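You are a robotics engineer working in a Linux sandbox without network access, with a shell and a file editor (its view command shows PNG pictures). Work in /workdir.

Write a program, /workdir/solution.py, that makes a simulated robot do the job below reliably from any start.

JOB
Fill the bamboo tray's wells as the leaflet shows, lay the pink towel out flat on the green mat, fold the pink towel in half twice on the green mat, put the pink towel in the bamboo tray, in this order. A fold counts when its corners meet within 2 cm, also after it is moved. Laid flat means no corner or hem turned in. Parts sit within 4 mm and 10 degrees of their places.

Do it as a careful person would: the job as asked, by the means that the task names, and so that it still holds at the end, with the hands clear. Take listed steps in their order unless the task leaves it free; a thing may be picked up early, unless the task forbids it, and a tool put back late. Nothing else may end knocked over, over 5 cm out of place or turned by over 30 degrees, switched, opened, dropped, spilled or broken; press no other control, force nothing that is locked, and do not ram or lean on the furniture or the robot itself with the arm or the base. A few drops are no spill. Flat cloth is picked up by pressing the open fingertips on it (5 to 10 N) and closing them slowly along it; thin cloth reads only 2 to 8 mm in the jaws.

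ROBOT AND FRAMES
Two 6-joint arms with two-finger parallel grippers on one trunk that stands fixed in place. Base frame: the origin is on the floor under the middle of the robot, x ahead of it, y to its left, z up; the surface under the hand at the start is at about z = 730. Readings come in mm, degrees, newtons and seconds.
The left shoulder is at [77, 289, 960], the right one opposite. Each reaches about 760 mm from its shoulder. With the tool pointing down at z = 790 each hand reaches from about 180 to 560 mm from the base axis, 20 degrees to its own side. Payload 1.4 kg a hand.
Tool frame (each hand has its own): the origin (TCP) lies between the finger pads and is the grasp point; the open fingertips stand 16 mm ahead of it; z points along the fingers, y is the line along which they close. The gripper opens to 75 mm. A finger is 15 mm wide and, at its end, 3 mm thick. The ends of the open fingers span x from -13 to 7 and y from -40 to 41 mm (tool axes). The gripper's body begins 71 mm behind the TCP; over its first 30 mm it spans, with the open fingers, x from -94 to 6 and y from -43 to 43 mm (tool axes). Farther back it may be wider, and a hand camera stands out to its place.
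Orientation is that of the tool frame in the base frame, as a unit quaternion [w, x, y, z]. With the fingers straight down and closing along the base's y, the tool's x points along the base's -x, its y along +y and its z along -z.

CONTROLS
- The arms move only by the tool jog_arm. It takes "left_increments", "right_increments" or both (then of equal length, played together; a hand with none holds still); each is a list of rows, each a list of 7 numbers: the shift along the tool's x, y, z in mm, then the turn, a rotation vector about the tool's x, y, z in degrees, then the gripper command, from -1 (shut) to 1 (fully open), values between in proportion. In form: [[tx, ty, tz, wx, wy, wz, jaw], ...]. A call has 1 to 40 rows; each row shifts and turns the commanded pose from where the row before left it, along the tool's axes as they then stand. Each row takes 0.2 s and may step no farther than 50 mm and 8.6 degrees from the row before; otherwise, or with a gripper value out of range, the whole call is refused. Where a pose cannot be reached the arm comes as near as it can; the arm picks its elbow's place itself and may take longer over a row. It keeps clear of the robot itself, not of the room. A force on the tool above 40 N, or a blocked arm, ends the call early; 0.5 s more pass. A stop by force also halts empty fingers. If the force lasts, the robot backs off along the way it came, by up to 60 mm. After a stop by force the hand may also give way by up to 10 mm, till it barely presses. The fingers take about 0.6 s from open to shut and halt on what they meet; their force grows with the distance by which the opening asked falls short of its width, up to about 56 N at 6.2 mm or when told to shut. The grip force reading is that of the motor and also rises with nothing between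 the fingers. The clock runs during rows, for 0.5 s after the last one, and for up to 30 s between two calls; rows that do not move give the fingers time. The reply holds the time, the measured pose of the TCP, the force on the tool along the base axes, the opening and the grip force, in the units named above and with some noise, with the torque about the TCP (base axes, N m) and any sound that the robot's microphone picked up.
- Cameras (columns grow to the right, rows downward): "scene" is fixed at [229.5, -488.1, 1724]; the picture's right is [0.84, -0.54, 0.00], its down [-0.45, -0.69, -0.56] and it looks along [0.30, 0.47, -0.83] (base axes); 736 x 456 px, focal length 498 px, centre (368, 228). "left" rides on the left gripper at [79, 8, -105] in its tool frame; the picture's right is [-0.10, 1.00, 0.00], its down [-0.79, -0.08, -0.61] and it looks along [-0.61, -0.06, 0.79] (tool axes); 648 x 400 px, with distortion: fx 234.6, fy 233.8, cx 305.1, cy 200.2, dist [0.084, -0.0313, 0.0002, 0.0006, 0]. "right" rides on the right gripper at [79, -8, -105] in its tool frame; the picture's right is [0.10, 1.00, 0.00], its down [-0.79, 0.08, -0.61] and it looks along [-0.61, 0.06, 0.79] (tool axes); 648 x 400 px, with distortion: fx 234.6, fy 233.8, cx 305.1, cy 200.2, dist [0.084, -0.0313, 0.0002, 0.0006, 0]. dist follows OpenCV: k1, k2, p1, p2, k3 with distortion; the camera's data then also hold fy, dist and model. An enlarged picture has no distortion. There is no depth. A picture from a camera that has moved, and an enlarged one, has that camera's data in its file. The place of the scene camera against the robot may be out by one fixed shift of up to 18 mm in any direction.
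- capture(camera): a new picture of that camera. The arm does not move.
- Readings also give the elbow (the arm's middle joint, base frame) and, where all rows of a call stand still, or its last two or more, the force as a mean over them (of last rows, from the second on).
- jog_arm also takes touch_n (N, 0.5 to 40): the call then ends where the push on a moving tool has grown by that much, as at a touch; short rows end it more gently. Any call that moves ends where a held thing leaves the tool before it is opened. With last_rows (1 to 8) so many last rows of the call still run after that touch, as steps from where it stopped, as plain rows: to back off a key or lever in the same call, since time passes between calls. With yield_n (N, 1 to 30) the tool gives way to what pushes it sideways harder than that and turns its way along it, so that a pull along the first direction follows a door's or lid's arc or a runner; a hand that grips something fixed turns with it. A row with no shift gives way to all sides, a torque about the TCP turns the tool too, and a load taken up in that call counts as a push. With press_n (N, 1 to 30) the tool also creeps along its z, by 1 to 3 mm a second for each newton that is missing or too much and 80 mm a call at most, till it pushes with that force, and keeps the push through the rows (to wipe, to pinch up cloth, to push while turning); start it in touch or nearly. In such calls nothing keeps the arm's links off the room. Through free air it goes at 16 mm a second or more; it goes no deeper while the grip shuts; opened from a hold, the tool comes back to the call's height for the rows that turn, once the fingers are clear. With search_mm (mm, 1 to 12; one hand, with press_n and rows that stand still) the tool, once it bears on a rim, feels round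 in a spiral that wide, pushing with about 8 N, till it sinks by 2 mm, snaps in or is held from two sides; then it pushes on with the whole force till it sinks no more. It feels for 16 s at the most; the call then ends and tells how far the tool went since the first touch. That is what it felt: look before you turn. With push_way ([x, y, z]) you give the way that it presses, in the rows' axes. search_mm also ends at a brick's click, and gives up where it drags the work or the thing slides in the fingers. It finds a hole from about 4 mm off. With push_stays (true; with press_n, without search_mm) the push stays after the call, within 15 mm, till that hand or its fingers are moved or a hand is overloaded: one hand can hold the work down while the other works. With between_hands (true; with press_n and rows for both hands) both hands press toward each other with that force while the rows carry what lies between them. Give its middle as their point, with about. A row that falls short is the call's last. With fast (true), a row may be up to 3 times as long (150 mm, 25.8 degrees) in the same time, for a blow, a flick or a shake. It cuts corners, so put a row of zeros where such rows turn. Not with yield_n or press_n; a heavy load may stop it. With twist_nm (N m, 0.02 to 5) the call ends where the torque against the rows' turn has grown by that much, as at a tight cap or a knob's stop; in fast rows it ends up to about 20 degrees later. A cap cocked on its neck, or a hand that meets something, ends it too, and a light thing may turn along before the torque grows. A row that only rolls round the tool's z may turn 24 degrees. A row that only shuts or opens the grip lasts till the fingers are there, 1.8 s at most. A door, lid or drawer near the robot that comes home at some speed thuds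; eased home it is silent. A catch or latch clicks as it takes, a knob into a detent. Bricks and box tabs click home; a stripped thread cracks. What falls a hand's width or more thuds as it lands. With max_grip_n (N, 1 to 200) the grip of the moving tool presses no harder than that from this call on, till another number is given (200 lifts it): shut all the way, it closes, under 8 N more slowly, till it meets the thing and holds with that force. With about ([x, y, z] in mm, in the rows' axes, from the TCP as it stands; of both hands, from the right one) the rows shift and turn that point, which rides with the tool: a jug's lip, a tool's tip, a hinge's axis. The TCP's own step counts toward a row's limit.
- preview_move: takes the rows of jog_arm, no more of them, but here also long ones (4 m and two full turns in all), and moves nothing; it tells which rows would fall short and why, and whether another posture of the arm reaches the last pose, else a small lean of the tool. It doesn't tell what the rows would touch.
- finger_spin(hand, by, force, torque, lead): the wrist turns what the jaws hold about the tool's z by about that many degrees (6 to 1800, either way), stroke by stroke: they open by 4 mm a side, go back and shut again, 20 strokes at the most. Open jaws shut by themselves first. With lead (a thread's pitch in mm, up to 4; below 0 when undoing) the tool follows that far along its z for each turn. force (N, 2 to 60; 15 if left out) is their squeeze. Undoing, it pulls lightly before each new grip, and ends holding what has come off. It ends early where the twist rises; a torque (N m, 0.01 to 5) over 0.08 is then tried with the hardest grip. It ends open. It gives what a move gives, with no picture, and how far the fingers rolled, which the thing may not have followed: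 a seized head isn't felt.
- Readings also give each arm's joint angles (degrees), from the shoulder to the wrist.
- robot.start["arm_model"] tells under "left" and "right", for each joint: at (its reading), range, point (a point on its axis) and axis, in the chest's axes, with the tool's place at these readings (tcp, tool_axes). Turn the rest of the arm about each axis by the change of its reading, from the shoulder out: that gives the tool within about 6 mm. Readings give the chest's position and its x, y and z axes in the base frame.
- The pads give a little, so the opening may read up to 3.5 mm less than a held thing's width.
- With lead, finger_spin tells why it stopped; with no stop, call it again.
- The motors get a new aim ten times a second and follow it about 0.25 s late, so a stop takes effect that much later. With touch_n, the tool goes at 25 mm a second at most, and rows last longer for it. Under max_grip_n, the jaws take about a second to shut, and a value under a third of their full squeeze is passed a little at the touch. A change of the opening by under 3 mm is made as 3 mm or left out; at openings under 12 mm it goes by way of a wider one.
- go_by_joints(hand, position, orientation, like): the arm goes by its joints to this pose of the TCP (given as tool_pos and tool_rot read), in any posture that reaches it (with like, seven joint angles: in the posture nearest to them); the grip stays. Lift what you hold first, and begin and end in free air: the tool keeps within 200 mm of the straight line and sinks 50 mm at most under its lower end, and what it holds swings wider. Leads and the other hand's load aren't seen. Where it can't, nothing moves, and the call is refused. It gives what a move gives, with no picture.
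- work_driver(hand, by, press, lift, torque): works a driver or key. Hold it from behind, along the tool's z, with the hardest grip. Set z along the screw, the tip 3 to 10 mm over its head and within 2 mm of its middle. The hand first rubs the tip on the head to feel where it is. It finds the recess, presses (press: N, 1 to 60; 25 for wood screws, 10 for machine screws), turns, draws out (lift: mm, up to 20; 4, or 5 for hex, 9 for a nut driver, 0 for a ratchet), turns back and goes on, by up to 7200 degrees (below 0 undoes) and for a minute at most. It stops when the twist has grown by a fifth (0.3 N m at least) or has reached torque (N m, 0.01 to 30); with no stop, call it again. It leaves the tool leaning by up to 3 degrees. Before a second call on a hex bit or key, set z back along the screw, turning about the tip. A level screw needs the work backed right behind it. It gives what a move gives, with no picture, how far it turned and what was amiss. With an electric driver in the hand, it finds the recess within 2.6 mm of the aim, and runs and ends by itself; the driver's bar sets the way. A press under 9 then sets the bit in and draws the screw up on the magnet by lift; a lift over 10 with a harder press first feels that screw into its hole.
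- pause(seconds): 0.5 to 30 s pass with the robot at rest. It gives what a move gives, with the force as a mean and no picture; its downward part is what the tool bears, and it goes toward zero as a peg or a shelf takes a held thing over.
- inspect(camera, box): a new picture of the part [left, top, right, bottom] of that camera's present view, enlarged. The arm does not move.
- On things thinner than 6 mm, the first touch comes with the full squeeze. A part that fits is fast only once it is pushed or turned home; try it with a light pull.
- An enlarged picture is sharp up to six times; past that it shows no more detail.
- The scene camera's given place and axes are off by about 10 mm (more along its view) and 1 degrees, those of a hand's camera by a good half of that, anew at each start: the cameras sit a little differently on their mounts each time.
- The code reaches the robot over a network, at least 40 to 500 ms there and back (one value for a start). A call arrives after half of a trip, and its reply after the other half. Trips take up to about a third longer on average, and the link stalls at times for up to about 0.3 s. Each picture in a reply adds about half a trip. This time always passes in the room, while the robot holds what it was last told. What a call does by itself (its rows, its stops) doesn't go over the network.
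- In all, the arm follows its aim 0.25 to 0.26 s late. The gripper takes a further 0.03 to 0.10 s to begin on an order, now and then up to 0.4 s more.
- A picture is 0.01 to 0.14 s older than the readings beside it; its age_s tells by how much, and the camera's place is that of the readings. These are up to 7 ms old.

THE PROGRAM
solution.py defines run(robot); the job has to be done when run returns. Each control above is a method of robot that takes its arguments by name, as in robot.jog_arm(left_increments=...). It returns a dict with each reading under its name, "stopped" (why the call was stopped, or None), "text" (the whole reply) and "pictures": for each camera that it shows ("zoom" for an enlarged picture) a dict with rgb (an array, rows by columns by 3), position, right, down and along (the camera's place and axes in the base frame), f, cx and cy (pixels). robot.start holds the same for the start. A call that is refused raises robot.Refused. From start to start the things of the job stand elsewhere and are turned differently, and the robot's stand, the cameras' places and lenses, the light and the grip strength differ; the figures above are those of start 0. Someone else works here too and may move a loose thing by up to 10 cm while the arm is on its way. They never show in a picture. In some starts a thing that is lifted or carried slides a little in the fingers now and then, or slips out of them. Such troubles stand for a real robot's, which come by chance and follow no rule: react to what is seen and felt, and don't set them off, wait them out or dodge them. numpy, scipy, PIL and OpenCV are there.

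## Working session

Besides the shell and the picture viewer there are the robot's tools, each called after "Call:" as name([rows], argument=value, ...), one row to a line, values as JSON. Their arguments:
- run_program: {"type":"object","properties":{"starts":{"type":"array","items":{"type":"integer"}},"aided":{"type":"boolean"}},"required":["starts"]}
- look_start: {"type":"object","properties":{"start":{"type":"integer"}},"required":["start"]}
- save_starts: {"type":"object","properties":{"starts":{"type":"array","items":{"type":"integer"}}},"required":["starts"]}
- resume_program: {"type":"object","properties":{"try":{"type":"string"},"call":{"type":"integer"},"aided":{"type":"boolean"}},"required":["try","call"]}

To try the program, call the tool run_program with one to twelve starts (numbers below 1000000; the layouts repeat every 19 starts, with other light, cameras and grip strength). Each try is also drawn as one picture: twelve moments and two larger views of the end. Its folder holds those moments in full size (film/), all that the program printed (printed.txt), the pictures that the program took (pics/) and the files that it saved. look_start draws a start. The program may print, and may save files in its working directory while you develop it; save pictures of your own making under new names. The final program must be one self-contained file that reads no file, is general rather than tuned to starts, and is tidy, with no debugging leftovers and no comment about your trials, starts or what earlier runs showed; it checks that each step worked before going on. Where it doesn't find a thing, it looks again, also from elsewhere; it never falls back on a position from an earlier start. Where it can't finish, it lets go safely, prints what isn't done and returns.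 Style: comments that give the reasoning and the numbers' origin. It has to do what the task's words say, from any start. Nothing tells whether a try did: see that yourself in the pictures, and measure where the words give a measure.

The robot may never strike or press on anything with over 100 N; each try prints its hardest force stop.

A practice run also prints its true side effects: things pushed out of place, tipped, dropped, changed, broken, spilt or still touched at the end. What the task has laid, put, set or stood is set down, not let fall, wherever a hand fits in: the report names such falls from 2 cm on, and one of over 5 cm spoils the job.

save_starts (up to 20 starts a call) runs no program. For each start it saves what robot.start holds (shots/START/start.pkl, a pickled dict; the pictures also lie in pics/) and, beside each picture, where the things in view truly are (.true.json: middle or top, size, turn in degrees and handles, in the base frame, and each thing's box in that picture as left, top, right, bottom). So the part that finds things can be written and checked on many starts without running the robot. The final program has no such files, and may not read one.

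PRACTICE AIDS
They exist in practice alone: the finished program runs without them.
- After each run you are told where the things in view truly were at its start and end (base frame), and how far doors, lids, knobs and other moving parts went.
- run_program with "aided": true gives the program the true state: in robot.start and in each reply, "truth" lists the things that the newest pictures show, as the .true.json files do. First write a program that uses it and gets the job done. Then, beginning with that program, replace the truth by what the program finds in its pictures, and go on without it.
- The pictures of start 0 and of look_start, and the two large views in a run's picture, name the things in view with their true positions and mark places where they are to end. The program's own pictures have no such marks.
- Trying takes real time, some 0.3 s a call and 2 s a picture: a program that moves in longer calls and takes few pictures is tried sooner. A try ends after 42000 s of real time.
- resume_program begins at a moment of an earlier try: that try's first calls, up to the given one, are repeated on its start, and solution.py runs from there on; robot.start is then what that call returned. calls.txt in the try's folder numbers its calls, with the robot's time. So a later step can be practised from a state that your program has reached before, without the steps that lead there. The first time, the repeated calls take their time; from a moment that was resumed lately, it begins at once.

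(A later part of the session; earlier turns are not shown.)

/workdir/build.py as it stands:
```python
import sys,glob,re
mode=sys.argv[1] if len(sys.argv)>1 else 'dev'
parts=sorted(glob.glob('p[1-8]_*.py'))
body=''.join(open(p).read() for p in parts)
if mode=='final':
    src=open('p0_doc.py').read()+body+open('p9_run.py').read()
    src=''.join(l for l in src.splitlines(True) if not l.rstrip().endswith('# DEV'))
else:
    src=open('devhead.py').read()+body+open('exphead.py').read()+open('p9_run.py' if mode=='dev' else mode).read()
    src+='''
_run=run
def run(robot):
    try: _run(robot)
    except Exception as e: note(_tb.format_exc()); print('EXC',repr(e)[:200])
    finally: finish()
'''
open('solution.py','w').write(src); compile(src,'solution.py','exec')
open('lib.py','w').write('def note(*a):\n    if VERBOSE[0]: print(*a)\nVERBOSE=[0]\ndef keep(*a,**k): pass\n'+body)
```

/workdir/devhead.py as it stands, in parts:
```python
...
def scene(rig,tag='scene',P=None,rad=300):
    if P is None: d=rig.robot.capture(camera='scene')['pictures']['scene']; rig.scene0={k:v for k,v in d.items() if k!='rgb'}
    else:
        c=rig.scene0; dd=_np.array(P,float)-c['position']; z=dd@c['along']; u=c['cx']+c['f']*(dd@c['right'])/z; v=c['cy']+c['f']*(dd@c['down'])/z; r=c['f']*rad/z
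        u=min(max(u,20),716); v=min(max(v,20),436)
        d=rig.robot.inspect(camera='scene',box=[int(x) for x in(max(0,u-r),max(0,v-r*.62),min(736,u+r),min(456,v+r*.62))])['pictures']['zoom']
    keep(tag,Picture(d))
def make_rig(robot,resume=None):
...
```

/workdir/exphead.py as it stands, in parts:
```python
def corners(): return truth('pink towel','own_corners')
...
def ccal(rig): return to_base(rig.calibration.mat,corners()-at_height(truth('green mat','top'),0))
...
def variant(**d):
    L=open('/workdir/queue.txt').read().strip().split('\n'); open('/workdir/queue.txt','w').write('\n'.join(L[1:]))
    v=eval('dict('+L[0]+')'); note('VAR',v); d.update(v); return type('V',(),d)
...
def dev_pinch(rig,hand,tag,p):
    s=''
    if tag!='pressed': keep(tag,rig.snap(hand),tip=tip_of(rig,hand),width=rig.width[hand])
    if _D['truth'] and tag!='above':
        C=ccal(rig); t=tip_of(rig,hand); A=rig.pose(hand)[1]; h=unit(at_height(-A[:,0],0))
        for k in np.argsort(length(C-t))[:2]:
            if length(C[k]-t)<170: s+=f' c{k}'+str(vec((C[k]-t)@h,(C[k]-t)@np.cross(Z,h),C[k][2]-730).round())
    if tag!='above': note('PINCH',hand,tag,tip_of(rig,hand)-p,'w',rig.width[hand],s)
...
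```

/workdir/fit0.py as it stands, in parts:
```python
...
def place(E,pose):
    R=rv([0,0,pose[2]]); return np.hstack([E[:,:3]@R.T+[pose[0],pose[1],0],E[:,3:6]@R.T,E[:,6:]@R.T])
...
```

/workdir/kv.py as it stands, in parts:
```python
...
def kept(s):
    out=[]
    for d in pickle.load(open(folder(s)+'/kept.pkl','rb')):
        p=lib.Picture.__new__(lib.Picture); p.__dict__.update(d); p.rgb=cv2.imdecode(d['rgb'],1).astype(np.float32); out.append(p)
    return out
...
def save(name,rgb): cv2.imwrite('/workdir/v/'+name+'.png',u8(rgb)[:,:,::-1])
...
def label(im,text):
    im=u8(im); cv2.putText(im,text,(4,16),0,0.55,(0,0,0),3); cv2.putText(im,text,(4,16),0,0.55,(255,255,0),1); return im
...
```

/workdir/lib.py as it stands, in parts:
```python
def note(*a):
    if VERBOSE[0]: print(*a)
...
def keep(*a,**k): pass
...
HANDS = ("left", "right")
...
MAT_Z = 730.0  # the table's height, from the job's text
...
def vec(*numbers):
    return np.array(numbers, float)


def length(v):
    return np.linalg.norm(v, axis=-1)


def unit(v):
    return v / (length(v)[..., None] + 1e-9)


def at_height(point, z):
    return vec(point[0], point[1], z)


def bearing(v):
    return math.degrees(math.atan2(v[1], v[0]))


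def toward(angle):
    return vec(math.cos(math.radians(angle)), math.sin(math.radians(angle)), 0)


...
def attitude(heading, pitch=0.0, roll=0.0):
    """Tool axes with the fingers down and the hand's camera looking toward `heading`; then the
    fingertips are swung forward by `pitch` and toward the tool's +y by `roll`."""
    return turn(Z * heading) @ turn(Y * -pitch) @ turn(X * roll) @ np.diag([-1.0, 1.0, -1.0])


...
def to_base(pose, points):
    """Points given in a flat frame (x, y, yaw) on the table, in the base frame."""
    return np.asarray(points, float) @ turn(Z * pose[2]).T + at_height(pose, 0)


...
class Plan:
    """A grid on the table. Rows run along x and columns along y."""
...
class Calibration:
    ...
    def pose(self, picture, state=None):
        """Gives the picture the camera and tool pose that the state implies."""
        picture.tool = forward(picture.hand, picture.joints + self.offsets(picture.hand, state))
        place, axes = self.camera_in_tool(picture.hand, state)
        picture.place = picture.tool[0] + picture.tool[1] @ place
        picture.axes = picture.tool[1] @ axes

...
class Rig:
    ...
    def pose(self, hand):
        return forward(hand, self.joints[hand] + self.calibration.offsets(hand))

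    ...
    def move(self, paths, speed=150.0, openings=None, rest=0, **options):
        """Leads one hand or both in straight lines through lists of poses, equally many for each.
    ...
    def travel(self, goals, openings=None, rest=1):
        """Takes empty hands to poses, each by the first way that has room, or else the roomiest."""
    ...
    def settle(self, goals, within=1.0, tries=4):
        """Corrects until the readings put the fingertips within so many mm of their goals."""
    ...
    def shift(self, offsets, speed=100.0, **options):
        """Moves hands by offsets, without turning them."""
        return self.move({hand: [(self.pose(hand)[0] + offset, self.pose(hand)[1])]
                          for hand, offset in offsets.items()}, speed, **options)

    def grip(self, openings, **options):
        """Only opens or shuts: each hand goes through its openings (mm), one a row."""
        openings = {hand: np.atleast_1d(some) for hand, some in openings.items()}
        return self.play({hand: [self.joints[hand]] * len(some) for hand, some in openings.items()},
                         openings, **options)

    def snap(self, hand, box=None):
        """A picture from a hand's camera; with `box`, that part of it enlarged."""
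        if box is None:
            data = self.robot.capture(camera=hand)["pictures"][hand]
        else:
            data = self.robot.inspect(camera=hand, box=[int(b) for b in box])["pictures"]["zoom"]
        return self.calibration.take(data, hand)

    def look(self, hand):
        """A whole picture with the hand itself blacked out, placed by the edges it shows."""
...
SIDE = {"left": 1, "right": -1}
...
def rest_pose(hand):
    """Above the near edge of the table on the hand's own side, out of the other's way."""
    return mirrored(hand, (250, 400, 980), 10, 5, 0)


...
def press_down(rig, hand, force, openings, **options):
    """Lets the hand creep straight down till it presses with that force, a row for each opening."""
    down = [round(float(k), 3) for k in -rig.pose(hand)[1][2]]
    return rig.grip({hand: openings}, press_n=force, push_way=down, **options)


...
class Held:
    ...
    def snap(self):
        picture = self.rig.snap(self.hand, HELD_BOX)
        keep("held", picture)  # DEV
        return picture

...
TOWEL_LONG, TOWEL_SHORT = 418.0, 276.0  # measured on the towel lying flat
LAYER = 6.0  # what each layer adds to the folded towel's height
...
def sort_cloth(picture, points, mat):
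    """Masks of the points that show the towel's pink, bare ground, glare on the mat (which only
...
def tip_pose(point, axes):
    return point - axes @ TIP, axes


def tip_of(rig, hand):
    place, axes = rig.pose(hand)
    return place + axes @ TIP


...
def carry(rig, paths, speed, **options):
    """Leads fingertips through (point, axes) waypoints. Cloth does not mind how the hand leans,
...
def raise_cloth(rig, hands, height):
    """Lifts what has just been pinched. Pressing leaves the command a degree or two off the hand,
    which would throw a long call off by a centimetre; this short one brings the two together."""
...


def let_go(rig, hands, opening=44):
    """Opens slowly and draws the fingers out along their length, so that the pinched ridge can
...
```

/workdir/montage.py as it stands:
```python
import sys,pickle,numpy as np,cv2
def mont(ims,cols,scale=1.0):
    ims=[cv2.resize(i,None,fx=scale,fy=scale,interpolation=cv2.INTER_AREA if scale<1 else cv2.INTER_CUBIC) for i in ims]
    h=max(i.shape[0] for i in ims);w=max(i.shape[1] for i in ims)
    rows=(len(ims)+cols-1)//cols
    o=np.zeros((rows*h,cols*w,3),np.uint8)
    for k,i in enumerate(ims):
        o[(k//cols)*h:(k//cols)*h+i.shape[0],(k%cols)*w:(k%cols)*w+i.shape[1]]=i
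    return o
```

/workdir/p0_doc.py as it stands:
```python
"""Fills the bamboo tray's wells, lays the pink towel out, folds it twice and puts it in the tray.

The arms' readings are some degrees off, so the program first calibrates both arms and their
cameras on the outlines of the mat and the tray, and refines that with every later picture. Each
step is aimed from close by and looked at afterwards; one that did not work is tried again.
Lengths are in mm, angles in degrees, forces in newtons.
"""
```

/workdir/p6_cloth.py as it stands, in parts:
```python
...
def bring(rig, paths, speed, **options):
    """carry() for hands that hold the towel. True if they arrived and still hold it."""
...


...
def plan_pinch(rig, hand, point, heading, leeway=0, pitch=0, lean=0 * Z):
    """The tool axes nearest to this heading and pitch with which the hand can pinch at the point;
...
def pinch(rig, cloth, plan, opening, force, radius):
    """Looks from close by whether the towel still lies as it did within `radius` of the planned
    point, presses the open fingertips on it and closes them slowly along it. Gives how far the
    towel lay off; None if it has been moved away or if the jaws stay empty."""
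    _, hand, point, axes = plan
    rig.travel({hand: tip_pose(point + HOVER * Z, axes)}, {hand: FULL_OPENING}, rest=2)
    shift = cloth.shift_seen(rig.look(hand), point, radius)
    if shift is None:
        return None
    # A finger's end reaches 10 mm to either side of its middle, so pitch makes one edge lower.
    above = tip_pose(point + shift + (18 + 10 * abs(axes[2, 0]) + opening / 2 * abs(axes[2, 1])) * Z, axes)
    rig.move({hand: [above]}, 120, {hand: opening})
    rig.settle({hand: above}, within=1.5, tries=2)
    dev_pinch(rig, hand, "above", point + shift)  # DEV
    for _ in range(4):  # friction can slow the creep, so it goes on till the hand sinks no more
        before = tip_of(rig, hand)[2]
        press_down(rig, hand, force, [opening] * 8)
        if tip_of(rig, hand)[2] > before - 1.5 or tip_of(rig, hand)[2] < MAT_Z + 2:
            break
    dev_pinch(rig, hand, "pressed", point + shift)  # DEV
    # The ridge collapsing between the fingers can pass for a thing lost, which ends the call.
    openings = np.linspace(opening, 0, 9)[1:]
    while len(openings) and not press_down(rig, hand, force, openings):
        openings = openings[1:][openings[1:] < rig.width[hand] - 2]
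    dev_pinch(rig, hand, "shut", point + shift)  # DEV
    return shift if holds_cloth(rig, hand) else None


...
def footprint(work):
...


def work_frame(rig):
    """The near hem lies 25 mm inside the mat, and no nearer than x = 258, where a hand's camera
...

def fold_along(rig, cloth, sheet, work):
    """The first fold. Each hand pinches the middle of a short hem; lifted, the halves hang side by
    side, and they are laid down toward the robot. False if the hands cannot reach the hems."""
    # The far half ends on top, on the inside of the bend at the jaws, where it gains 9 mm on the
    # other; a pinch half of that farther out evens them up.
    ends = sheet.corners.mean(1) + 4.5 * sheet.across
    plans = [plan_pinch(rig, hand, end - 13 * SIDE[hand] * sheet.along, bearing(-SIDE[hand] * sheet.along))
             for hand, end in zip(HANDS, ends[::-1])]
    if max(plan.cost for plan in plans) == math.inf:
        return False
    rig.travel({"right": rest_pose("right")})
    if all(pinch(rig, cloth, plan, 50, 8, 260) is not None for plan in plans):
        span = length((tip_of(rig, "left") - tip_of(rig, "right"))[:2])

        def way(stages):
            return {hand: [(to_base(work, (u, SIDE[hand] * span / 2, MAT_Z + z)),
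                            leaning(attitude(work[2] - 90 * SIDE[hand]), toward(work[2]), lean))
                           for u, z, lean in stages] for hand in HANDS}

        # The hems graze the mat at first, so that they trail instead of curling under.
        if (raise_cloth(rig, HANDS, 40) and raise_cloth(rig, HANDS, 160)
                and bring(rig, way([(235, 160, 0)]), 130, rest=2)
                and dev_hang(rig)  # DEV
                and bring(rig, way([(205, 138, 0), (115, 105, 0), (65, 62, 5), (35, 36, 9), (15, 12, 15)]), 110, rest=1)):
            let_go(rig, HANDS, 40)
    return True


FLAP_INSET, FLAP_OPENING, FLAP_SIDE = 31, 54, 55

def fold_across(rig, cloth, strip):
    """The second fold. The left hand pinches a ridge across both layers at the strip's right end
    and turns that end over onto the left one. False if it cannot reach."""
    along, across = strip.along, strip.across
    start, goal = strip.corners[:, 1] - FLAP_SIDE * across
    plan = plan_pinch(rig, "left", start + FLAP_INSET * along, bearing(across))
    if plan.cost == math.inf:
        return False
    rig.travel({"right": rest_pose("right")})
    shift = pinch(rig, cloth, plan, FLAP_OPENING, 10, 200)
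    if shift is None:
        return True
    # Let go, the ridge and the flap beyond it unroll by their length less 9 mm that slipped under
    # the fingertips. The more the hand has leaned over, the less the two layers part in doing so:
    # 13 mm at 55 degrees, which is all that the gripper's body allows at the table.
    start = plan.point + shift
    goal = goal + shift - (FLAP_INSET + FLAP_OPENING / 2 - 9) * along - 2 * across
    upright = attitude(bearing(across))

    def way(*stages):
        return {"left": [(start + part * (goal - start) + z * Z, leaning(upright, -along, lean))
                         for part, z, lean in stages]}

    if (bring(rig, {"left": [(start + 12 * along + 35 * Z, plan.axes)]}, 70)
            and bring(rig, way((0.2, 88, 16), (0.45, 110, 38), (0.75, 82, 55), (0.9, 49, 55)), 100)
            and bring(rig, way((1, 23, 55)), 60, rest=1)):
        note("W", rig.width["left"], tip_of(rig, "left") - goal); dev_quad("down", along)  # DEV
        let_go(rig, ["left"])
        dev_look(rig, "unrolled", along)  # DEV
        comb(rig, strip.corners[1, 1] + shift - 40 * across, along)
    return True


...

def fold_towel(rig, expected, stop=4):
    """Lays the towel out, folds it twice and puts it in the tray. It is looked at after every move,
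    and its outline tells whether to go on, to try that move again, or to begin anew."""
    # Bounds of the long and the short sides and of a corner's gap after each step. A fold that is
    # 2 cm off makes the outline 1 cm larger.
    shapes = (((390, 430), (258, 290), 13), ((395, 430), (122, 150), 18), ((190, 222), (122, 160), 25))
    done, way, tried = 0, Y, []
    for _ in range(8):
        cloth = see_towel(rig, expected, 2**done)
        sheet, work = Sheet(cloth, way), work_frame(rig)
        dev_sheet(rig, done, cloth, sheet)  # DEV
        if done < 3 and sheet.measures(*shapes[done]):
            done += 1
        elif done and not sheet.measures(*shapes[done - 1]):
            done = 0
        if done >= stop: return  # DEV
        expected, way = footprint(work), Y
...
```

```bash
cd /workdir && grep -h -E 'PINCH.*shut' runs/07[0134]*/log.txt | sed -E 's/.*PINCH (l|r)[a-z]* shut \[[^]]*\] w ([0-9.]+) +(c[0-3])\[([^]]*)\].*/\3 \1 w\2 \4/' | awk '{d=sqrt($4*$4+$5*$5)} d<48' | sort | awk '{printf "%s%s %s(%d,%d) ", ($1!=p?"\n"$1": ":""), $2,$3,$4,$5; p=$1}'
```

```text
#100: 184s PINCH(0,0) 
#103: 211s PINCH(0,0) 
#107: 200s PINCH(0,0) 
#122: 260s PINCH(0,0) 
#129: 253s PINCH(0,0) 278s PINCH(0,0) 
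#149: 303s PINCH(0,0) 315s PINCH(0,0) 
#168: 343s PINCH(0,0) 
#188: 389s PINCH(0,0) 
#207: 428s PINCH(0,0) 
#226: 462s PINCH(0,0) 
#244: 494s PINCH(0,0) 
#264: 544s PINCH(0,0) 
#283: 588s PINCH(0,0) 
#300: 630s PINCH(0,0) 
#31: 45s PINCH(0,0) 
#32: 41s PINCH(0,0) 
#320: 680s PINCH(0,0) 
#339: 725s PINCH(0,0) 
#387: 688s PINCH(0,0) 
#48: 89s PINCH(0,0) 
#50: 74s PINCH(0,0) 
#57: 91s PINCH(0,0) 
#78: 151s PINCH(0,0) 
#79: 144s PINCH(0,0) 
#85: 155s PINCH(0,0) 
#95: 190s PINCH(0,0) 
c0: l w0.0(-17,-3) l w2.0(3,-2) l w2.2(7,-7) l w2.6(-12,4) l w2.8(-6,-11) l w2.8(12,-5) l w3.7(-22,-9) l w3.7(-22,-11) l w3.9(8,3) l w3.9(9,0) l w3.9(-20,-9) l w3.9(-21,-11) l w3.9(-24,-10) l w4.7(-17,-1) l w4.9(-25,-4) l w4.9(12,2) l w5.4(11,-5) l w5.6(-23,3) l w5.7(13,2) l w6.2(-7,0) l w6.4(16,-4) l w6.4(16,-5) r w0.0(-8,11) r w0.0(-11,14) r w0.0(-13,-1) r w2.3(11,-10) r w4.4(-21,-2) r w4.7(-23,-2) r w4.9(-20,-3) 
c1: l w3.4(-3,4) l w6.0(-34,-9) l w7.8(42,-16) l w9.0(42,-17) r w0.0(17,16) r w0.0(18,4) r w1.8(7,14) r w3.2(-15,12) r w3.2(-22,0) r w3.4(-23,8) r w3.5(-22,9) r w3.5(-23,-5) r w3.5(-25,-5) r w3.6(9,-1) r w3.6(9,-1) r w4.1(-17,8) r w4.4(-1,9) r w4.4(-27,-5) r w4.7(9,-3) r w4.8(13,-9) r w5.0(9,-3) r w5.0(-1,32) r w5.8(8,0) r w6.2(7,-1) r w6.8(-1,33) r w7.0(7,34) r w7.0(11,34) r w7.4(7,31) r w7.4(8,32) r w8.6(-2,29) 
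c2: l w30.0(-32,11) l w5.6(-8,4) l w6.2(-31,-2) l w8.8(43,-17) r w3.1(-13,-3) r w3.7(-12,-5) r w3.7(19,-1) r w3.9(24,0) r w38.0(-36,13) r w38.0(-43,12) r w4.1(-23,-7) r w4.1(26,2) r w4.4(20,4) r w4.6(-1,0) r w4.7(-14,-4) r w4.7(29,2) r w5.2(-21,0) r w5.6(-9,4) r w5.9(30,2) r w6.2(28,0) r w6.8(30,1) r w7.0(-16,-2) r w7.0(-27,-5) r w7.5(-26,-5) 
c3: l w0.0(18,3) l w0.0(18,11) l w0.0(19,2) l w0.0(20,7) l w0.0(20,10) l w0.0(21,-1) l w0.0(22,2) l w0.0(22,7) l w0.0(22,11) l w0.0(25,2) l w0.0(25,5) l w0.0(25,6) l w0.0(27,11) l w0.0(28,4) l w0.0(29,9) l w0.0(30,3) l w0.0(30,13) l w0.0(32,11) l w0.0(34,12) l w0.0(38,9) l w0.0(39,6) l w0.0(41,-3) l w0.0(42,-4) l w0.5(29,1) l w0.5(32,9) l w2.1(-16,-5) l w2.3(-15,-4) l w2.5(31,8) l w2.8(15,11) l w3.1(21,-3) l w3.9(33,14) l w4.1(21,-5) l w4.6(29,7) l w4.7(27,0) l w5.2(29,8) r w0.0(27,2) r w6.2(-6,-3) r w7.2(30,28) 
```

```bash
cd /workdir && for r in 071_start9 070_start15 073_start12 074_start12; do echo $r; grep -h -B1 -E 'PINCH.*shut' runs/$r/log.txt | grep -oE 'w[0-9.]+ g[0-9.]+' | tr '\n' ';'; echo; done; grep -h max_grip_n runs/074_start12/log.txt | tail -3 | cut -c1-150; grep -n max_grip p4_parts.py
```

```text
071_start9
w3.7 g50.6;w0.0 g39.1;w0.0 g34.7;w3.1 g51.0;w3.7 g50.9;w0.0 g39.0;w6.2 g6.9;w6.5 g7.2;w9.0 g45.3;
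070_start15
w5.1 g54.4;w3.1 g53.8;w5.1 g14.3;w5.5 g12.0;w3.9 g53.9;w3.1 g54.0;w5.5 g8.8;w5.9 g9.1;w7.4 g47.3;
073_start12
w4.6 g60.0;w0.0 g43.4;w4.1 g17.3;w4.4 g60.3;w3.9 g60.0;w4.1 g18.1;w0.0 g37.5;w3.9 g60.5;w3.5 g60.2;w0.0 g46.2;w3.7 g59.7;w3.5 g60.4;w0.0 g36.6;w3.7 g60.1;w4.4 g13.8;
074_start12
w4.1 g60.1;w2.8 g29.7;w4.1 g60.1;w3.9 g60.0;w3.5 g13.2;w0.0 g44.5;w2.5 g59.5;w3.9 g37.9;w5.8 g10.2;w3.7 g59.9;w7.8 g51.4;w10.1 g59.5;w6.2 g32.4;
#156 194s   jog 3 {'max_grip_n': 33} r [315.7, -390.4, 790.2] F[-1.9, 1.5, 1.0] w17.0 g26.7 
#177 217s   jog 1 {'max_grip_n': 200} l [244.0, 400.2, 978.3] F[0.7, 0.4, 0.0] w75.0 g0.1 
#178 218s   jog 1 {'max_grip_n': 200} r [552.0, -413.1, 857.2] F[5.0, -1.9, 0.0] w74.5 g0.0 
387:    rig.grip({hand: [part.width + 8, 0]}, rest=1, max_grip_n=part.grip)
```

```bash
cd /workdir && cat > t35.py <<'E'
from kv import *
ims=[]
for r,ns in (('074_start18',(236,256,284,293)),('074_start12',None),('074_start6',(302,))):
    K=kept(r); S=[i for i,p in enumerate(K) if p.tag=='shut']
    if ns is None: S=S[3:5]
    else: S=[i for i in S if K[i].n in ns]
    for i in S:
        col=[]
        for p in (K[i-1],K[i]):
            im=p.rgb[120:290,205:405]; im=255*(im/255)**0.7
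            col.append(label(cv2.resize(im,None,fx=1.35,fy=1.35,interpolation=cv2.INTER_CUBIC),f'{r[9:]} #{p.n} {p.hand[0]} w{p.width}'))
        ims.append(np.vstack(col))
save('a',np.hstack(ims))
E
python t35.py
```

```text
(no output)
```

View /workdir/v/a.png

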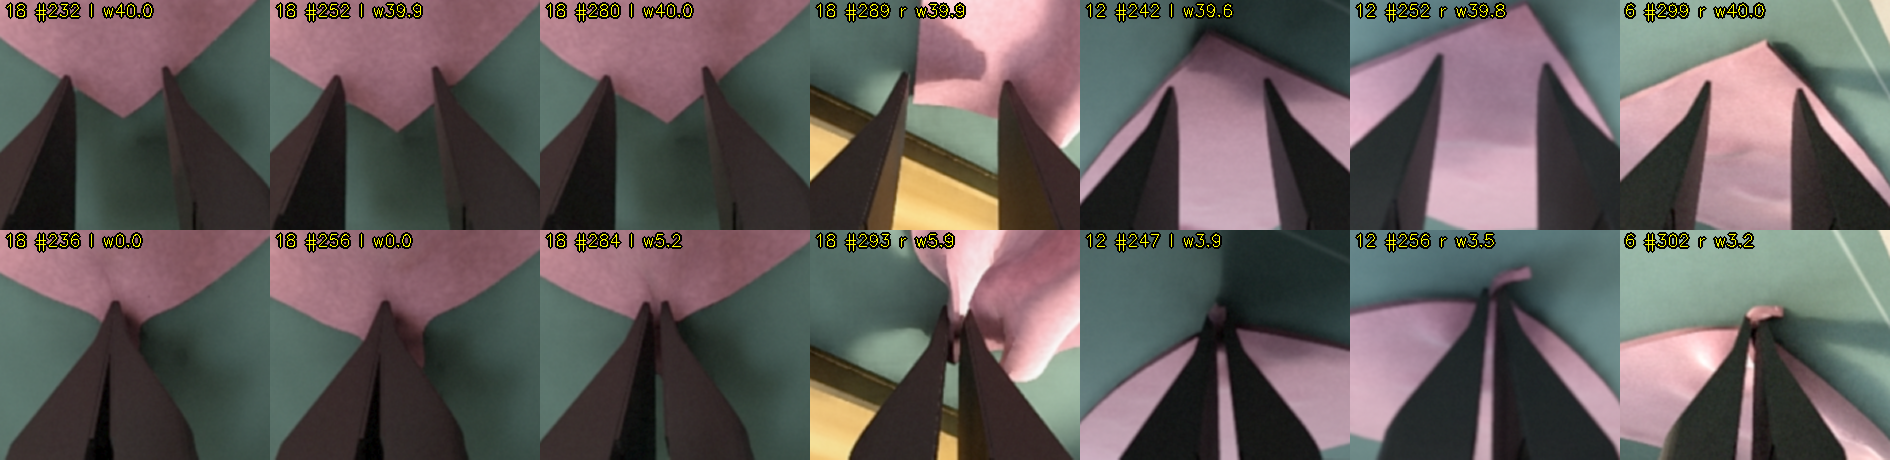

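```bash
cd /workdir; cat >> exphead.py <<'E'
def qpinch(rig,hand,point,axes,opening,force):
    rig.travel({hand: tip_pose(point + 60 * Z, axes)}, {hand: opening})
    above = tip_pose(point + (18 + 10 * abs(axes[2, 0]) + opening / 2 * abs(axes[2, 1])) * Z, axes)
    rig.move({hand: [above]}, 120, {hand: opening}); rig.settle({hand: above}, within=1.5, tries=2)
    for _ in range(4):
        before = tip_of(rig, hand)[2]
        press_down(rig, hand, force, [opening] * 8)
        if tip_of(rig, hand)[2] > before - 1.5 or tip_of(rig, hand)[2] < MAT_Z + 2: break
    openings = np.linspace(opening, 0, 9)[1:]
    while len(openings) and not press_down(rig, hand, force, openings):
        openings = openings[1:][openings[1:] < rig.width[hand] - 2]
E
cat > exp.py <<'E'
def run(robot):
    rig=make_rig(robot,('074_start12',317)); h='left'; rig.snap(h)
    rig.travel({'right':rest_pose('right')})
    # (a along the long hem, b along the short one, heading off the hem's normal, opening, pitch)
    for a,b,sw,o,pitch in eval(open('/workdir/queue.txt').read()):
        C=ccal(rig); c=at_height(C[3],730); A=unit(at_height(C[2]-C[3],0)); B=np.cross(A,Z); B*=np.sign(B@(C[0]-C[3]))
        p=c+a*A+b*B; ax=attitude(bearing(-B)+sw,pitch)
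        try: qpinch(rig,h,p,ax,o,8)
        except Trouble as e: note('R',e); continue
        w=rig.width[h]; g=rig.reply['left_gripper_force']; keep(f'{a} {b} {sw} {o} {pitch}',rig.snap(h,(205,120,405,290)))
        rel=lambda q:vec(q@A,q@B,q[2]).round()
        s=rel(ccal(rig)[3]-tip_of(rig,h))
        if w>1:
            raise_cloth(rig,[h],50); w2=rig.width[h]
            carry(rig,{h:[(p-15*B-8*A+12*Z,ax)]},70,rest=1); t=tip_of(rig,h); let_go(rig,[h],40)
            note('R',(a,b,sw,o,pitch),'w',w,w2,'g',g,'shut',s,'free',rel(ccal(rig)[3]-at_height(t,730)))
        else:
            rig.shift({h:40*Z}); note('R',(a,b,sw,o,pitch),'MISS',s)
E
echo "[(35,12,0,40,0),(26,12,0,40,0),(18,12,0,40,0),(21,21,45,56,0),(26,16,22,44,0),(6,6,45,44,20),(30,4,0,44,30),(20,4,0,44,30),(16,16,45,40,0),(22,14,15,44,10)]" > queue.txt; python build.py exp.py
```

```text
(no output)
```

Call:
resume_program(try="074_start12", call=317, aided=true)

```text
start 12: the program ran to its end; ended at 667 s after 59 calls; force stops 0; side effects: none; picture: runs/077_start12/film.png
truly, at the start (base frame, mm): base coat bottle middle [448.0, -383.0, 772.0], turned -88.0 degrees; colour coat bottle middle [381.0, -336.0, 772.0], turned -88.0 degrees; gloss coat bottle middle [314.0, -289.0, 772.0], turned -88.0 degrees; nail oil bottle middle [449.0, -283.0, 772.0], turned -88.0 degrees; sanding block middle [313.0, -387.0, 772.0], turned -88.0 degrees; pink towel middle [432.0, 149.0, 752.0], its own corners [[501.0, 236.0, 733.0], [386.0, 165.0, 733.0], [324.0, 108.0, 734.0], [585.0, 154.0, 733.0]], 28% lying open; green mat top [510.0, -35.0, 730.0], turned 90.0 degrees; bamboo tray top [385.0, -336.0, 735.0], turned -88.0 degrees; bamboo tray middle [411.0, -335.0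, 743.0], turned -88.0 degrees; swatch stick middle [474.0, -568.0, 748.0], turned 89.0 degrees; leaflet middle [742.0, -97.0, 863.0], turned -78.0 degrees; swatch stick middle [508.0, -568.0, 748.0], turned 90.0 degrees
truly, at the end (base frame, mm): base coat bottle middle [545.0, -252.0, 775.0], turned -88.0 degrees; colour coat bottle middle [545.0, -292.0, 775.0], turned -88.0 degrees; gloss coat bottle middle [546.0, -331.0, 775.0], turned -87.0 degrees; nail oil bottle middle [550.0, -372.0, 775.0], turned -88.0 degrees; sanding block middle [551.0, -409.0, 775.0], turned -88.0 degrees; pink towel middle [466.0, 199.0, 733.0], its own corners [[357.0, 413.0, 737.0], [310.0, 4.0, 733.0], [588.0, -13.0, 737.0], [625.0, 392.0, 734.0]], 99% lying open; green mat top [510.0, -35.0, 730.0], turned 90.0 degrees; bamboo tray top [385.0, -336.0, 735.0], turned -88.0 degrees; bamboo tray middle [411.0, -335.0, 743.0], turned -88.0 degrees; swatch stick middle [474.0, -568.0, 748.0], turned 89.0 degrees; swatch stick middle [508.0, -568.0, 748.0], turned 90.0 degrees; swatch stick middle [541.0, -568.0, 748.0], turned 91.0 degrees; stick rest middle [560.0, -570.0, 737.0], turned -90.0 degrees; swatch stick middle [579.0, -568.0, 748.0], turned 89.0 degrees
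```

```bash
cd /workdir; ./last 1 ' R |Error|Trouble|real' 130; python kv.py start12 0: 5 330
```

```text
== 077_start12
#320 542s R the way is out of the left arm's reach
#321 544s R the way is out of the left arm's reach
#322 545s R the way is out of the left arm's reach
#335 574s R (21, 21, 45, 56, 0) w 3.9 3.9 g 59.4 shut [-19. -20.  18.] free [-24. -21.   6.]
#336 576s R the way is out of the left arm's reach
#350 604s R (6, 6, 45, 44, 20) w 3.2 3.2 g 60.2 shut [-6. -7.  4.] free [  0. -10.   5.]
#362 631s R (30, 4, 0, 44, 30) w 3.9 3.7 g 60.3 shut [-11.  -7.  -5.] free [-33.  -4.   4.]
#374 661s R (20, 4, 0, 44, 30) w 3.7 3.5 g 60.0 shut [-10.  -4.  -5.] free [-27.  -2.   4.]
#375 664s R the way is out of the left arm's reach
#376 667s R the way is out of the left arm's reach
#376 667s real time 1021.5
```

```bash
cd /workdir && sed -i 's/p-15\*B-8\*A+12\*Z/p+0*B+0*A+12*Z/' exp.py && echo "[(16,16,45,40,10),(16,16,45,40,15),(28,8,0,44,15),(35,8,0,44,15),(21,8,0,44,15),(28,14,0,44,15),(28,8,20,44,15),(24,10,30,48,15),(28,8,-20,44,20),(19,19,45,56,15),(6,6,45,44,15),(10,10,45,48,15),(28,2,0,44,38),(16,16,45,40,15)]" > queue.txt; python build.py exp.py
```

```text
(no output)
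```

Call:
resume_program(try="074_start12", call=317, aided=true)

```text
start 12: the program ran to its end; ended at 835 s after 150 calls; force stops 0; side effects: none; picture: runs/078_start12/film.png
truly, at the start (base frame, mm): base coat bottle middle [448.0, -383.0, 772.0], turned -88.0 degrees; colour coat bottle middle [381.0, -336.0, 772.0], turned -88.0 degrees; gloss coat bottle middle [314.0, -289.0, 772.0], turned -88.0 degrees; nail oil bottle middle [449.0, -283.0, 772.0], turned -88.0 degrees; sanding block middle [313.0, -387.0, 772.0], turned -88.0 degrees; pink towel middle [432.0, 149.0, 752.0], its own corners [[501.0, 236.0, 733.0], [386.0, 165.0, 733.0], [324.0, 108.0, 734.0], [585.0, 154.0, 733.0]], 28% lying open; green mat top [510.0, -35.0, 730.0], turned 90.0 degrees; bamboo tray top [385.0, -336.0, 735.0], turned -88.0 degrees; bamboo tray middle [411.0, -335.0, 743.0], turned -88.0 degrees; swatch stick middle [474.0, -568.0, 748.0], turned 89.0 degrees; leaflet middle [742.0, -97.0, 863.0], turned -78.0 degrees; swatch stick middle [508.0, -568.0, 748.0], turned 90.0 degrees
truly, at the end (base frame, mm): base coat bottle middle [545.0, -252.0, 775.0], turned -88.0 degrees; colour coat bottle middle [545.0, -292.0, 775.0], turned -88.0 degrees; gloss coat bottle middle [546.0, -331.0, 775.0], turned -87.0 degrees; nail oil bottle middle [550.0, -372.0, 775.0], turned -88.0 degrees; sanding block middle [551.0, -409.0, 775.0], turned -88.0 degrees; pink towel middle [476.0, 219.0, 733.0], its own corners [[358.0, 427.0, 736.0], [327.0, 17.0, 733.0], [604.0, 13.0, 737.0], [626.0, 415.0, 735.0]], 98% lying open; green mat top [510.0, -35.0, 730.0], turned 90.0 degrees; bamboo tray top [385.0, -336.0, 735.0], turned -88.0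 degrees; bamboo tray middle [411.0, -335.0, 743.0], turned -88.0 degrees; swatch stick middle [474.0, -568.0, 748.0], turned 89.0 degrees; swatch stick middle [508.0, -568.0, 748.0], turned 90.0 degrees; swatch stick middle [541.0, -568.0, 748.0], turned 91.0 degrees; stick rest middle [560.0, -570.0, 737.0], turned -90.0 degrees; swatch stick middle [579.0, -568.0, 748.0], turned 89.0 degrees
```

```bash
cd /workdir; ./last 1 ' R |Error|Trouble|real' 130; python kv.py start12 0: 7 260
```

```text
== 078_start12
#327 554s R (16, 16, 45, 40, 10) MISS [-15. -17.  -2.]
#340 581s R (16, 16, 45, 40, 15) w 3.7 3.5 g 60.1 shut [-11. -19.  12.] free [-17. -23.   8.]
#352 602s R (28, 8, 0, 44, 15) w 3.7 3.7 g 59.8 shut [-12.  -9.  -2.] free [-32. -14.   5.]
#363 633s R (35, 8, 0, 44, 15) w 4.4 4.4 g 59.9 shut [-16.  -8.  -3.] free [-41. -11.   4.]
#376 659s R (21, 8, 0, 44, 15) w 4.4 4.1 g 37.3 shut [-12.  -8.  -3.] free [-28. -14.   6.]
#389 681s R (28, 14, 0, 44, 15) w 4.1 3.9 g 60.1 shut [-12. -13.  -4.] free [-40. -15.   5.]
#402 702s R (28, 8, 20, 44, 15) w 4.6 4.6 g 38.4 shut [-19. -10.  -3.] free [-38. -14.   5.]
#415 729s R (24, 10, 30, 48, 15) w 3.9 3.9 g 60.0 shut [-19. -11.  -3.] free [-29. -14.   6.]
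#428 753s R (28, 8, -20, 44, 20) w 4.1 3.9 g 60.0 shut [-9. -1. -4.] free [-34. -19.   5.]
#440 781s R (19, 19, 45, 56, 15) w 3.9 3.9 g 59.9 shut [-23. -14.  11.] free [-25. -25.   3.]
#441 782s R the way is out of the left arm's reach
#453 808s R (10, 10, 45, 48, 15) w 2.8 2.8 g 59.6 shut [-3. -4.  2.] free [ -7. -11.   3.]
#466 832s R (28, 2, 0, 44, 38) w 3.7 3.5 g 60.5 shut [-12.  -5.  -6.] free [-33. -16.   5.]
#467 834s R the way is out of the left arm's reach
#467 834s real time 746.6
```

```bash
cd /workdir; f(){ ./lg $1 "$2" 400 | awk -v a=$3 -v b=$4 '{n=substr($1,2)+0} n>=a&&n<=b' | sed -E 's/\[-?[0-9.]+, (-?[0-9.]+), (-?[0-9.]+)\] F/y\1 z\2 F/g' | cut -c1-165; }; f 074_start0 'PINCH.*shut|SPAN|TOWEL (taut|laid)|jog.* l .* r ' 350 368; echo; f 074_start12 'PINCH.*shut|SPAN|TOWEL (taut|laid)|jog.* l .* r ' 245 268
```

```text
#351 668s PINCH left shut [7.8 2.2 4.2] w 4.9  c0[-25.  -4.   8.]
#359 689s PINCH right shut [0.4 6.9 6.7] w 4.4  c1[-31.  47.   3.]
#360 692s   jog 6  l y361.5 z789.5 F[0.4, -0.5, -1.5] w4.7 g14.5 r y-4.2 z789.7 F[-0.9, 0.6, -1.6] w4.4 g17.4 
#361 696s   jog 13  l y328.3 z1030.5 F[0.1, 0.3, 0.2] w4.7 g14.2 r y-29.0 z1035.2 F[-0.8, -1.0, -2.4] w4.2 g17.7 
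#362 697s   jog 7 {'touch_n': 5} l y330.8 z1030.4 F[1.2, 0.8, 1.3] w4.7 g15.1 r y-30.2 z1035.0 F[-1.4, -1.1, -1.4] w4.2 g17.5 ["stopped in row 3 (right hand): the fo
#363 699s   jog 6 {'touch_n': 5} l y330.7 z1029.7 F[-1.1, -0.3, -0.9] w4.7 g14.3 r y-31.5 z1035.4 F[-3.9, -2.9, -1.8] w4.2 g17.7 ["stopped in row 3 (right hand): the
#364 700s   jog 6 {'touch_n': 5} l y330.6 z1029.7 F[3.5, -0.2, 1.8] w4.7 g14.1 r y-34.1 z1032.4 F[-4.5, -2.4, -2.3] w4.2 g17.3 ["stopped in row 3 (right hand): the f
#364 700s SPAN 357.3 326.0 False {'left': 4.7, 'right': 4.2}
#364 700s TOWEL taut [[435, 347, 1021], [442, -46, 964], [451, -85, 827], [468, 324, 763]] 0.21 top 1027.0 sides [397, 142, 414, 261] [473, 421]
#365 703s   jog 11  l y330.0 z1027.1 F[-4.6, -0.5, -2.4] w4.7 g14.7 r y-36.6 z1018.6 F[6.3, 2.7, 2.5] w4.2 g17.2 
#366 708s   jog 21  l y329.7 z753.9 F[-0.5, -0.5, 1.6] w4.7 g14.0 r y-31.8 z757.1 F[0.3, -0.2, 6.2] w4.4 g17.7 
#366 708s TOWEL laid [[279, 345, 745], [316, -43, 732], [475, -96, 733], [549, 316, 733]] 0.87 top 753.0 sides [389, 167, 418, 271] [482, 427]
#367 724s   jog 3  l y329.9 z753.5 F[0.9, -1.0, 0.3] w35.6 g0.0 r y-30.9 z756.2 F[-0.5, -0.7, 0.6] w36.1 g0.1 
#368 727s   jog 8  l y338.2 z812.3 F[0.2, -1.0, -1.0] w35.6 g0.1 r y-35.4 z815.7 F[1.1, 0.5, -1.5] w36.1 g0.1 

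#247 380s PINCH left shut [ 3.1 -3.6  2.2] w 3.9  c0[-24. -10.  11.]
#256 404s PINCH right shut [2.3 6.1 4.6] w 3.5  c1[-22.   9.   2.]
#257 406s   jog 6  l y345.3 z790.9 F[0.3, -0.2, -1.2] w3.9 g59.9 r y-27.5 z793.5 F[0.4, -0.2, -2.2] w3.2 g11.9 
#258 410s   jog 13  l y327.0 z1031.4 F[-3.8, -1.1, -2.2] w3.9 g60.1 r y-29.9 z1033.1 F[-3.9, -2.0, -2.4] w3.2 g11.6 
#259 411s   jog 6 {'touch_n': 5} l y340.2 z1032.1 F[-1.0, -1.2, -0.9] w3.9 g59.9 r y-41.7 z1036.3 F[-4.2, -4.0, -2.9] w3.2 g11.9 ["stopped in row 6 (right hand): the
#259 411s SPAN 377.3 324.7 False {'left': 3.9, 'right': 3.2}
#259 411s TOWEL taut [[405, 351, 1029], [401, -48, 1010], [366, -43, 772], [454, 361, 779]] 0.2 top 1029.0 sides [399, 240, 413, 254] [472, 472]
#260 414s   jog 11  l y336.8 z1019.5 F[2.6, 0.3, 1.7] w3.7 g60.1 r y-43.0 z1025.7 F[-5.1, -1.5, -2.5] w3.0 g11.6 
#261 419s   jog 20  l y338.6 z753.8 F[0.3, -0.6, 1.3] w3.9 g60.2 r y-37.4 z755.6 F[-1.7, -3.0, 0.8] w0.0 g46.4 ['stopped in row 20 (right hand): the held thing left 
```

```bash
cd /workdir && python - <<'E'
s=open('p6_cloth.py').read()
a=s.index("def fold_along("); b=s.index("FLAP_INSET, FLAP_OPENING")
new='''FOLD = dict(inset=14, opening=48, pitch=-15, short={"left": 0, "right": 10}, zend=16)  # DEV


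def corner_below(rig, hand, outward):
    """The corner on the mat that sticks out most in this direction, near the hand's own place."""
    picture, tip = rig.look(hand), tip_of(rig, hand)
    plan = Plan(tip[:2] - 130, tip[:2] + 130, 1)
    points = plan.points(MAT_Z + LAYER / 2)
    pink, bare, glare, _ = sort_cloth(picture, points, rig.calibration.mat)
    cloth = points[ndimage.binary_opening((pink | glare) & ~bare, np.ones((3, 3)))]
    if len(cloth) < 500:
        return None
    return cloth[cloth @ outward > (cloth @ outward).max() - 2].mean(0) + 2.5 * outward


def fold_along(rig, cloth, sheet, work):
    """The first fold. The hands lift the towel by its near corners, lay it down outward till more
    than half of it lies, and come back to put their corners on the other two. That way the held
    corners need not be turned over. False if the hands cannot reach them."""
    inward = {hand: unit(sheet.across - SIDE[hand] * sheet.along) for hand in HANDS}
    plans = [plan_pinch(rig, hand, corner + FOLD["inset"] * inward[hand], bearing(inward[hand]), 10, FOLD["pitch"])
             for hand, corner in zip(HANDS, sheet.corners[::-1, 0])]
    if max(plan.cost for plan in plans) == math.inf:
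        return False
    rig.travel({"right": rest_pose("right")})
    if not all(pinch(rig, cloth, plan, FOLD["opening"], 8, 60) is not None for plan in plans):
        return True
    span = length((tip_of(rig, "left") - tip_of(rig, "right"))[:2]) - 6
    inward = {hand: toward(work[2] - 45 * SIDE[hand]) for hand in HANDS}
    axes = {hand: attitude(bearing(inward[hand]), FOLD["pitch"]) for hand in HANDS}

    def way(*stages):
        return {hand: [(to_base(work, (u, SIDE[hand] * span / 2, MAT_Z + z)), axes[hand])
                       for u, z in stages] for hand in HANDS}

    # The free hem grazes the mat at first, so that it trails instead of curling under.
    if not (raise_cloth(rig, HANDS, 40) and bring(rig, way((50, 200), (0, TOWEL_SHORT + 10)), 130, rest=3)
            and dev_fold(rig, "hang")  # DEV
            and bring(rig, way((50, 245), (210, 90)), 110)
            and dev_fold(rig, "out")  # DEV
            and bring(rig, way((155, 95), (75, 60)), 100, rest=2)):
        return True
    dev_fold(rig, "back")  # DEV
    below = {hand: corner_below(rig, hand, -inward[hand]) for hand in HANDS}
    dev_below(rig, below)  # DEV
    if any(corner is None for corner in below.values()):
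        return True
    goals = {hand: at_height(below[hand], MAT_Z) + FOLD["inset"] * inward[hand]
             - SIDE[hand] * FOLD["short"][hand] * toward(work[2] + 90) for hand in HANDS}
    if bring(rig, {hand: [(goals[hand] + 10 * toward(work[2]) + 32 * Z, axes[hand]),
                          (goals[hand] + FOLD["zend"] * Z, axes[hand])] for hand in HANDS}, 70, rest=1):
        rig.settle({hand: (rig.pose(hand)[0] + goals[hand] + FOLD["zend"] * Z - tip_of(rig, hand), rig.pose(hand)[1])
                    for hand in HANDS}, 1.5, 1)
        dev_fold(rig, "down")  # DEV
        let_go(rig, HANDS, 36)
        dev_fold(rig, "free")  # DEV
    return True


'''
s=s[:a]+new+s[b:]
s=s.replace("""    start, goal = strip.corners[:, 1] - FLAP_SIDE * across""","""    start, goal = strip.corners[:, 0] + FLAP_SIDE * across""")
s=s.replace("""- 9) * along - 2 * across""","""- 9) * along""")
s=s.replace("""strip.corners[1, 1] + shift - 40 * across""","""strip.corners[1, 0] + shift + 40 * across""")
s=s.replace("""    dev_pinch(rig, hand, "shut", point + shift)  # DEV
""","""    dev_regrip(rig, hand, force)  # DEV
    dev_pinch(rig, hand, "shut", point + shift)  # DEV
""")
open('p6_cloth.py','w').write(s)
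E
cat >> exphead.py <<'E'
def dev_regrip(rig,hand,force):
    g=lambda:(rig.width[hand],rig.reply[hand+'_gripper_force'])
    if rig.width[hand]<1 or g()[1]>30: return
    a=g(); rig.grip({hand:0},max_grip_n=45); b=g(); c=None
    if b[1]<30:
        rig.grip({hand:0},max_grip_n=200); press_down(rig,hand,force,[14,0,0]); c=g()
    note('REGRIP',a,b,c)
def dev_fold(rig,tag):
    if not _D['truth']: return True
    C=ccal(rig); s=''
    for h in HANDS:
        t=tip_of(rig,h); ks=[k for k in range(4) if (C[k][1]>C[:,1].mean())==(h=='left')]
        if tag=='hang': _D[h]=sorted(ks,key=lambda k:length(C[k]-t))
        a,b=_D[h]; s+=f' | {h[0]} w{rig.width[h]} '+(f'held{(C[a]-t).round()} ' if tag in('hang','down') else '')+(f'top-bot {(C[a]-C[b])[:2].round()} z{C[a][2]-730:.0f},{C[b][2]-730:.0f}' if tag in('down','free') else f'low{(C[b]-730*Z).round()}')
    note('FOLD',tag,s)
    if hasattr(rig,'scene0') and tag in _D.get('show',()): scene(rig,tag,at_height(C.mean(0),780),300)
    return True
def dev_below(rig,below):
    if _D['truth']: note('BELOW',*[None if below[h] is None else (below[h]-ccal(rig)[_D[h][1]]).round() for h in HANDS])
E
cat > exp.py <<'E'
def run(robot):
    rig=make_rig(robot,('074_start12',317)); _D['show']=('out','back','free')
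    V=variant(); FOLD.update({k:v for k,v in V.__dict__.items() if k in FOLD})
    fold_towel(rig,footprint(work_frame(rig)),stop=3,moves=3)
E
sed -i 's/def fold_towel(rig, expected, stop=4):/def fold_towel(rig, expected, stop=4, moves=10):/; s/    for _ in range(8):\n        cloth/XX/' p6_cloth.py; python - <<'E'
s=open('/workdir/p6_cloth.py').read()
s=s.replace("    for _ in range(8):\n        cloth = see_towel","    for _ in range(moves):\n        cloth = see_towel")
open('/workdir/p6_cloth.py','w').write(s)
E
printf 'inset=14\n' > queue.txt; python build.py exp.py; grep -n "FOLD = " p6_cloth.py
```

```text
281:FOLD = dict(inset=14, opening=48, pitch=-15, short={"left": 0, "right": 10}, zend=16)  # DEV
```

Call:
resume_program(try="074_start12", call=317, aided=true)

```text
start 12: the program ran to its end; ended at 745 s after 103 calls; force stops 0; side effects: none; picture: runs/079_start12/film.png
truly, at the start (base frame, mm): base coat bottle middle [448.0, -383.0, 772.0], turned -88.0 degrees; colour coat bottle middle [381.0, -336.0, 772.0], turned -88.0 degrees; gloss coat bottle middle [314.0, -289.0, 772.0], turned -88.0 degrees; nail oil bottle middle [449.0, -283.0, 772.0], turned -88.0 degrees; sanding block middle [313.0, -387.0, 772.0], turned -88.0 degrees; pink towel middle [432.0, 149.0, 752.0], its own corners [[501.0, 236.0, 733.0], [386.0, 165.0, 733.0], [324.0, 108.0, 734.0], [585.0, 154.0, 733.0]], 28% lying open; green mat top [510.0, -35.0, 730.0], turned 90.0 degrees; bamboo tray top [385.0, -336.0, 735.0], turned -88.0 degrees; bamboo tray middle [411.0, -335.0, 743.0], turned -88.0 degrees; swatch stick middle [474.0, -568.0, 748.0], turned 89.0 degrees; leaflet middle [742.0, -97.0, 863.0], turned -78.0 degrees; swatch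 stick middle [508.0, -568.0, 748.0], turned 90.0 degrees
truly, at the end (base frame, mm): base coat bottle middle [545.0, -252.0, 775.0], turned -88.0 degrees; colour coat bottle middle [545.0, -292.0, 775.0], turned -88.0 degrees; gloss coat bottle middle [546.0, -331.0, 775.0], turned -87.0 degrees; nail oil bottle middle [550.0, -372.0, 775.0], turned -88.0 degrees; sanding block middle [551.0, -409.0, 775.0], turned -88.0 degrees; pink towel middle [476.0, 153.0, 736.0], its own corners [[443.0, 364.0, 740.0], [440.0, -51.0, 739.0], [418.0, -63.0, 733.0], [391.0, 354.0, 733.0]], 55% lying open; green mat top [510.0, -35.0, 730.0], turned 90.0 degrees; bamboo tray top [385.0, -336.0, 735.0], turned -88.0 degrees; leaflet middle [742.0, -97.0, 863.0], turned -78.0 degrees; bamboo tray middle [411.0, -335.0, 743.0], turned -88.0 degrees
EXC Trouble('the towel does not come to lie as it should')
```

```bash
cd /workdir; ./last 1 'FOLD|BELOW|REGRIP|shut|SHEET| Q |Error|Trouble|real' 150; python kv.py start12 out,back,free 3 600
```

```text
== 079_start12
#321 544s SHEET 0 area 113 L [420. 404.] W [266. 277.] gaps [2. 1. 2. 3.] wav 2.8 mid [431. 151.] dir 87
#330 564s PINCH left shut [-3.5  2.2 -0. ] w 3.9  c0[-15.  -1.  17.]
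#339 584s PINCH right shut [-7.1  5.1  4. ] w 2.5  c1[-15.   1.   8.]
#341 590s FOLD hang  | l w3.9 held[-16.  10.  12.] low[311. 368.  96.] | r w2.3 held[-12. -11.  -3.] low[315. -35.  49.]
#342 594s FOLD out  | l w3.9 low[421. 364.   3.] | r w2.3 low[339. -39.   4.]
#344 597s FOLD back  | l w3.9 low[421. 364.   3.] | r w2.3 low[338. -39.   4.]
#347 597s BELOW [-36.  12.   0.] [-31.   7.  -1.]
#349 601s FOLD down  | l w3.9 held[-10.   9.  15.] top-bot [-34.  11.] z31,3 | r w2.3 held[-10. -10.   3.] top-bot [-30.  16.] z20,4
#352 616s FOLD free  | l w35.9 top-bot [-27.  14.] z36,3 | r w36.3 top-bot [-44.  25.] z10,3
#357 623s SHEET 1 area 52 L [426. 405.] W [118. 121.] gaps [10.  1. 14.  1.] wav 9.4 mid [397. 164.] dir 78
#366 640s PINCH left shut [-3.5 -1.6  5.4] w 0.0  c3[-28.  50.   3.] c0[-37.  82.  22.]
#376 658s PINCH left shut [-4.5 -2.2  5.4] w 0.0  c3[-22.  44.   3.] c0[-20.  70.  13.]
#386 677s PINCH left shut [-3.2 -4.   5.8] w 0.2  c3[-17.  43.   3.] c0[-15.  71.  12.]
#393 693s SHEET 0 area 55 L [440. 412.] W [122. 118.] gaps [ 8.  2. 18.  1.] wav 14.8 mid [406. 173.] dir 80
#402 709s PINCH left shut [-1.6 -3.4  5. ] w 3.7  c3[-39.  43.   3.] c0[-43.  72.   6.]
#412 725s PINCH right shut [1.3 5.2 3.3] w 4.1  c2[-18. -51.   4.] c1[-55. -80.  12.]
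    raise Trouble("the towel does not come to lie as it should")
<run_path>.Trouble: the towel does not come to lie as it should
#420 745s real time 626.0
```

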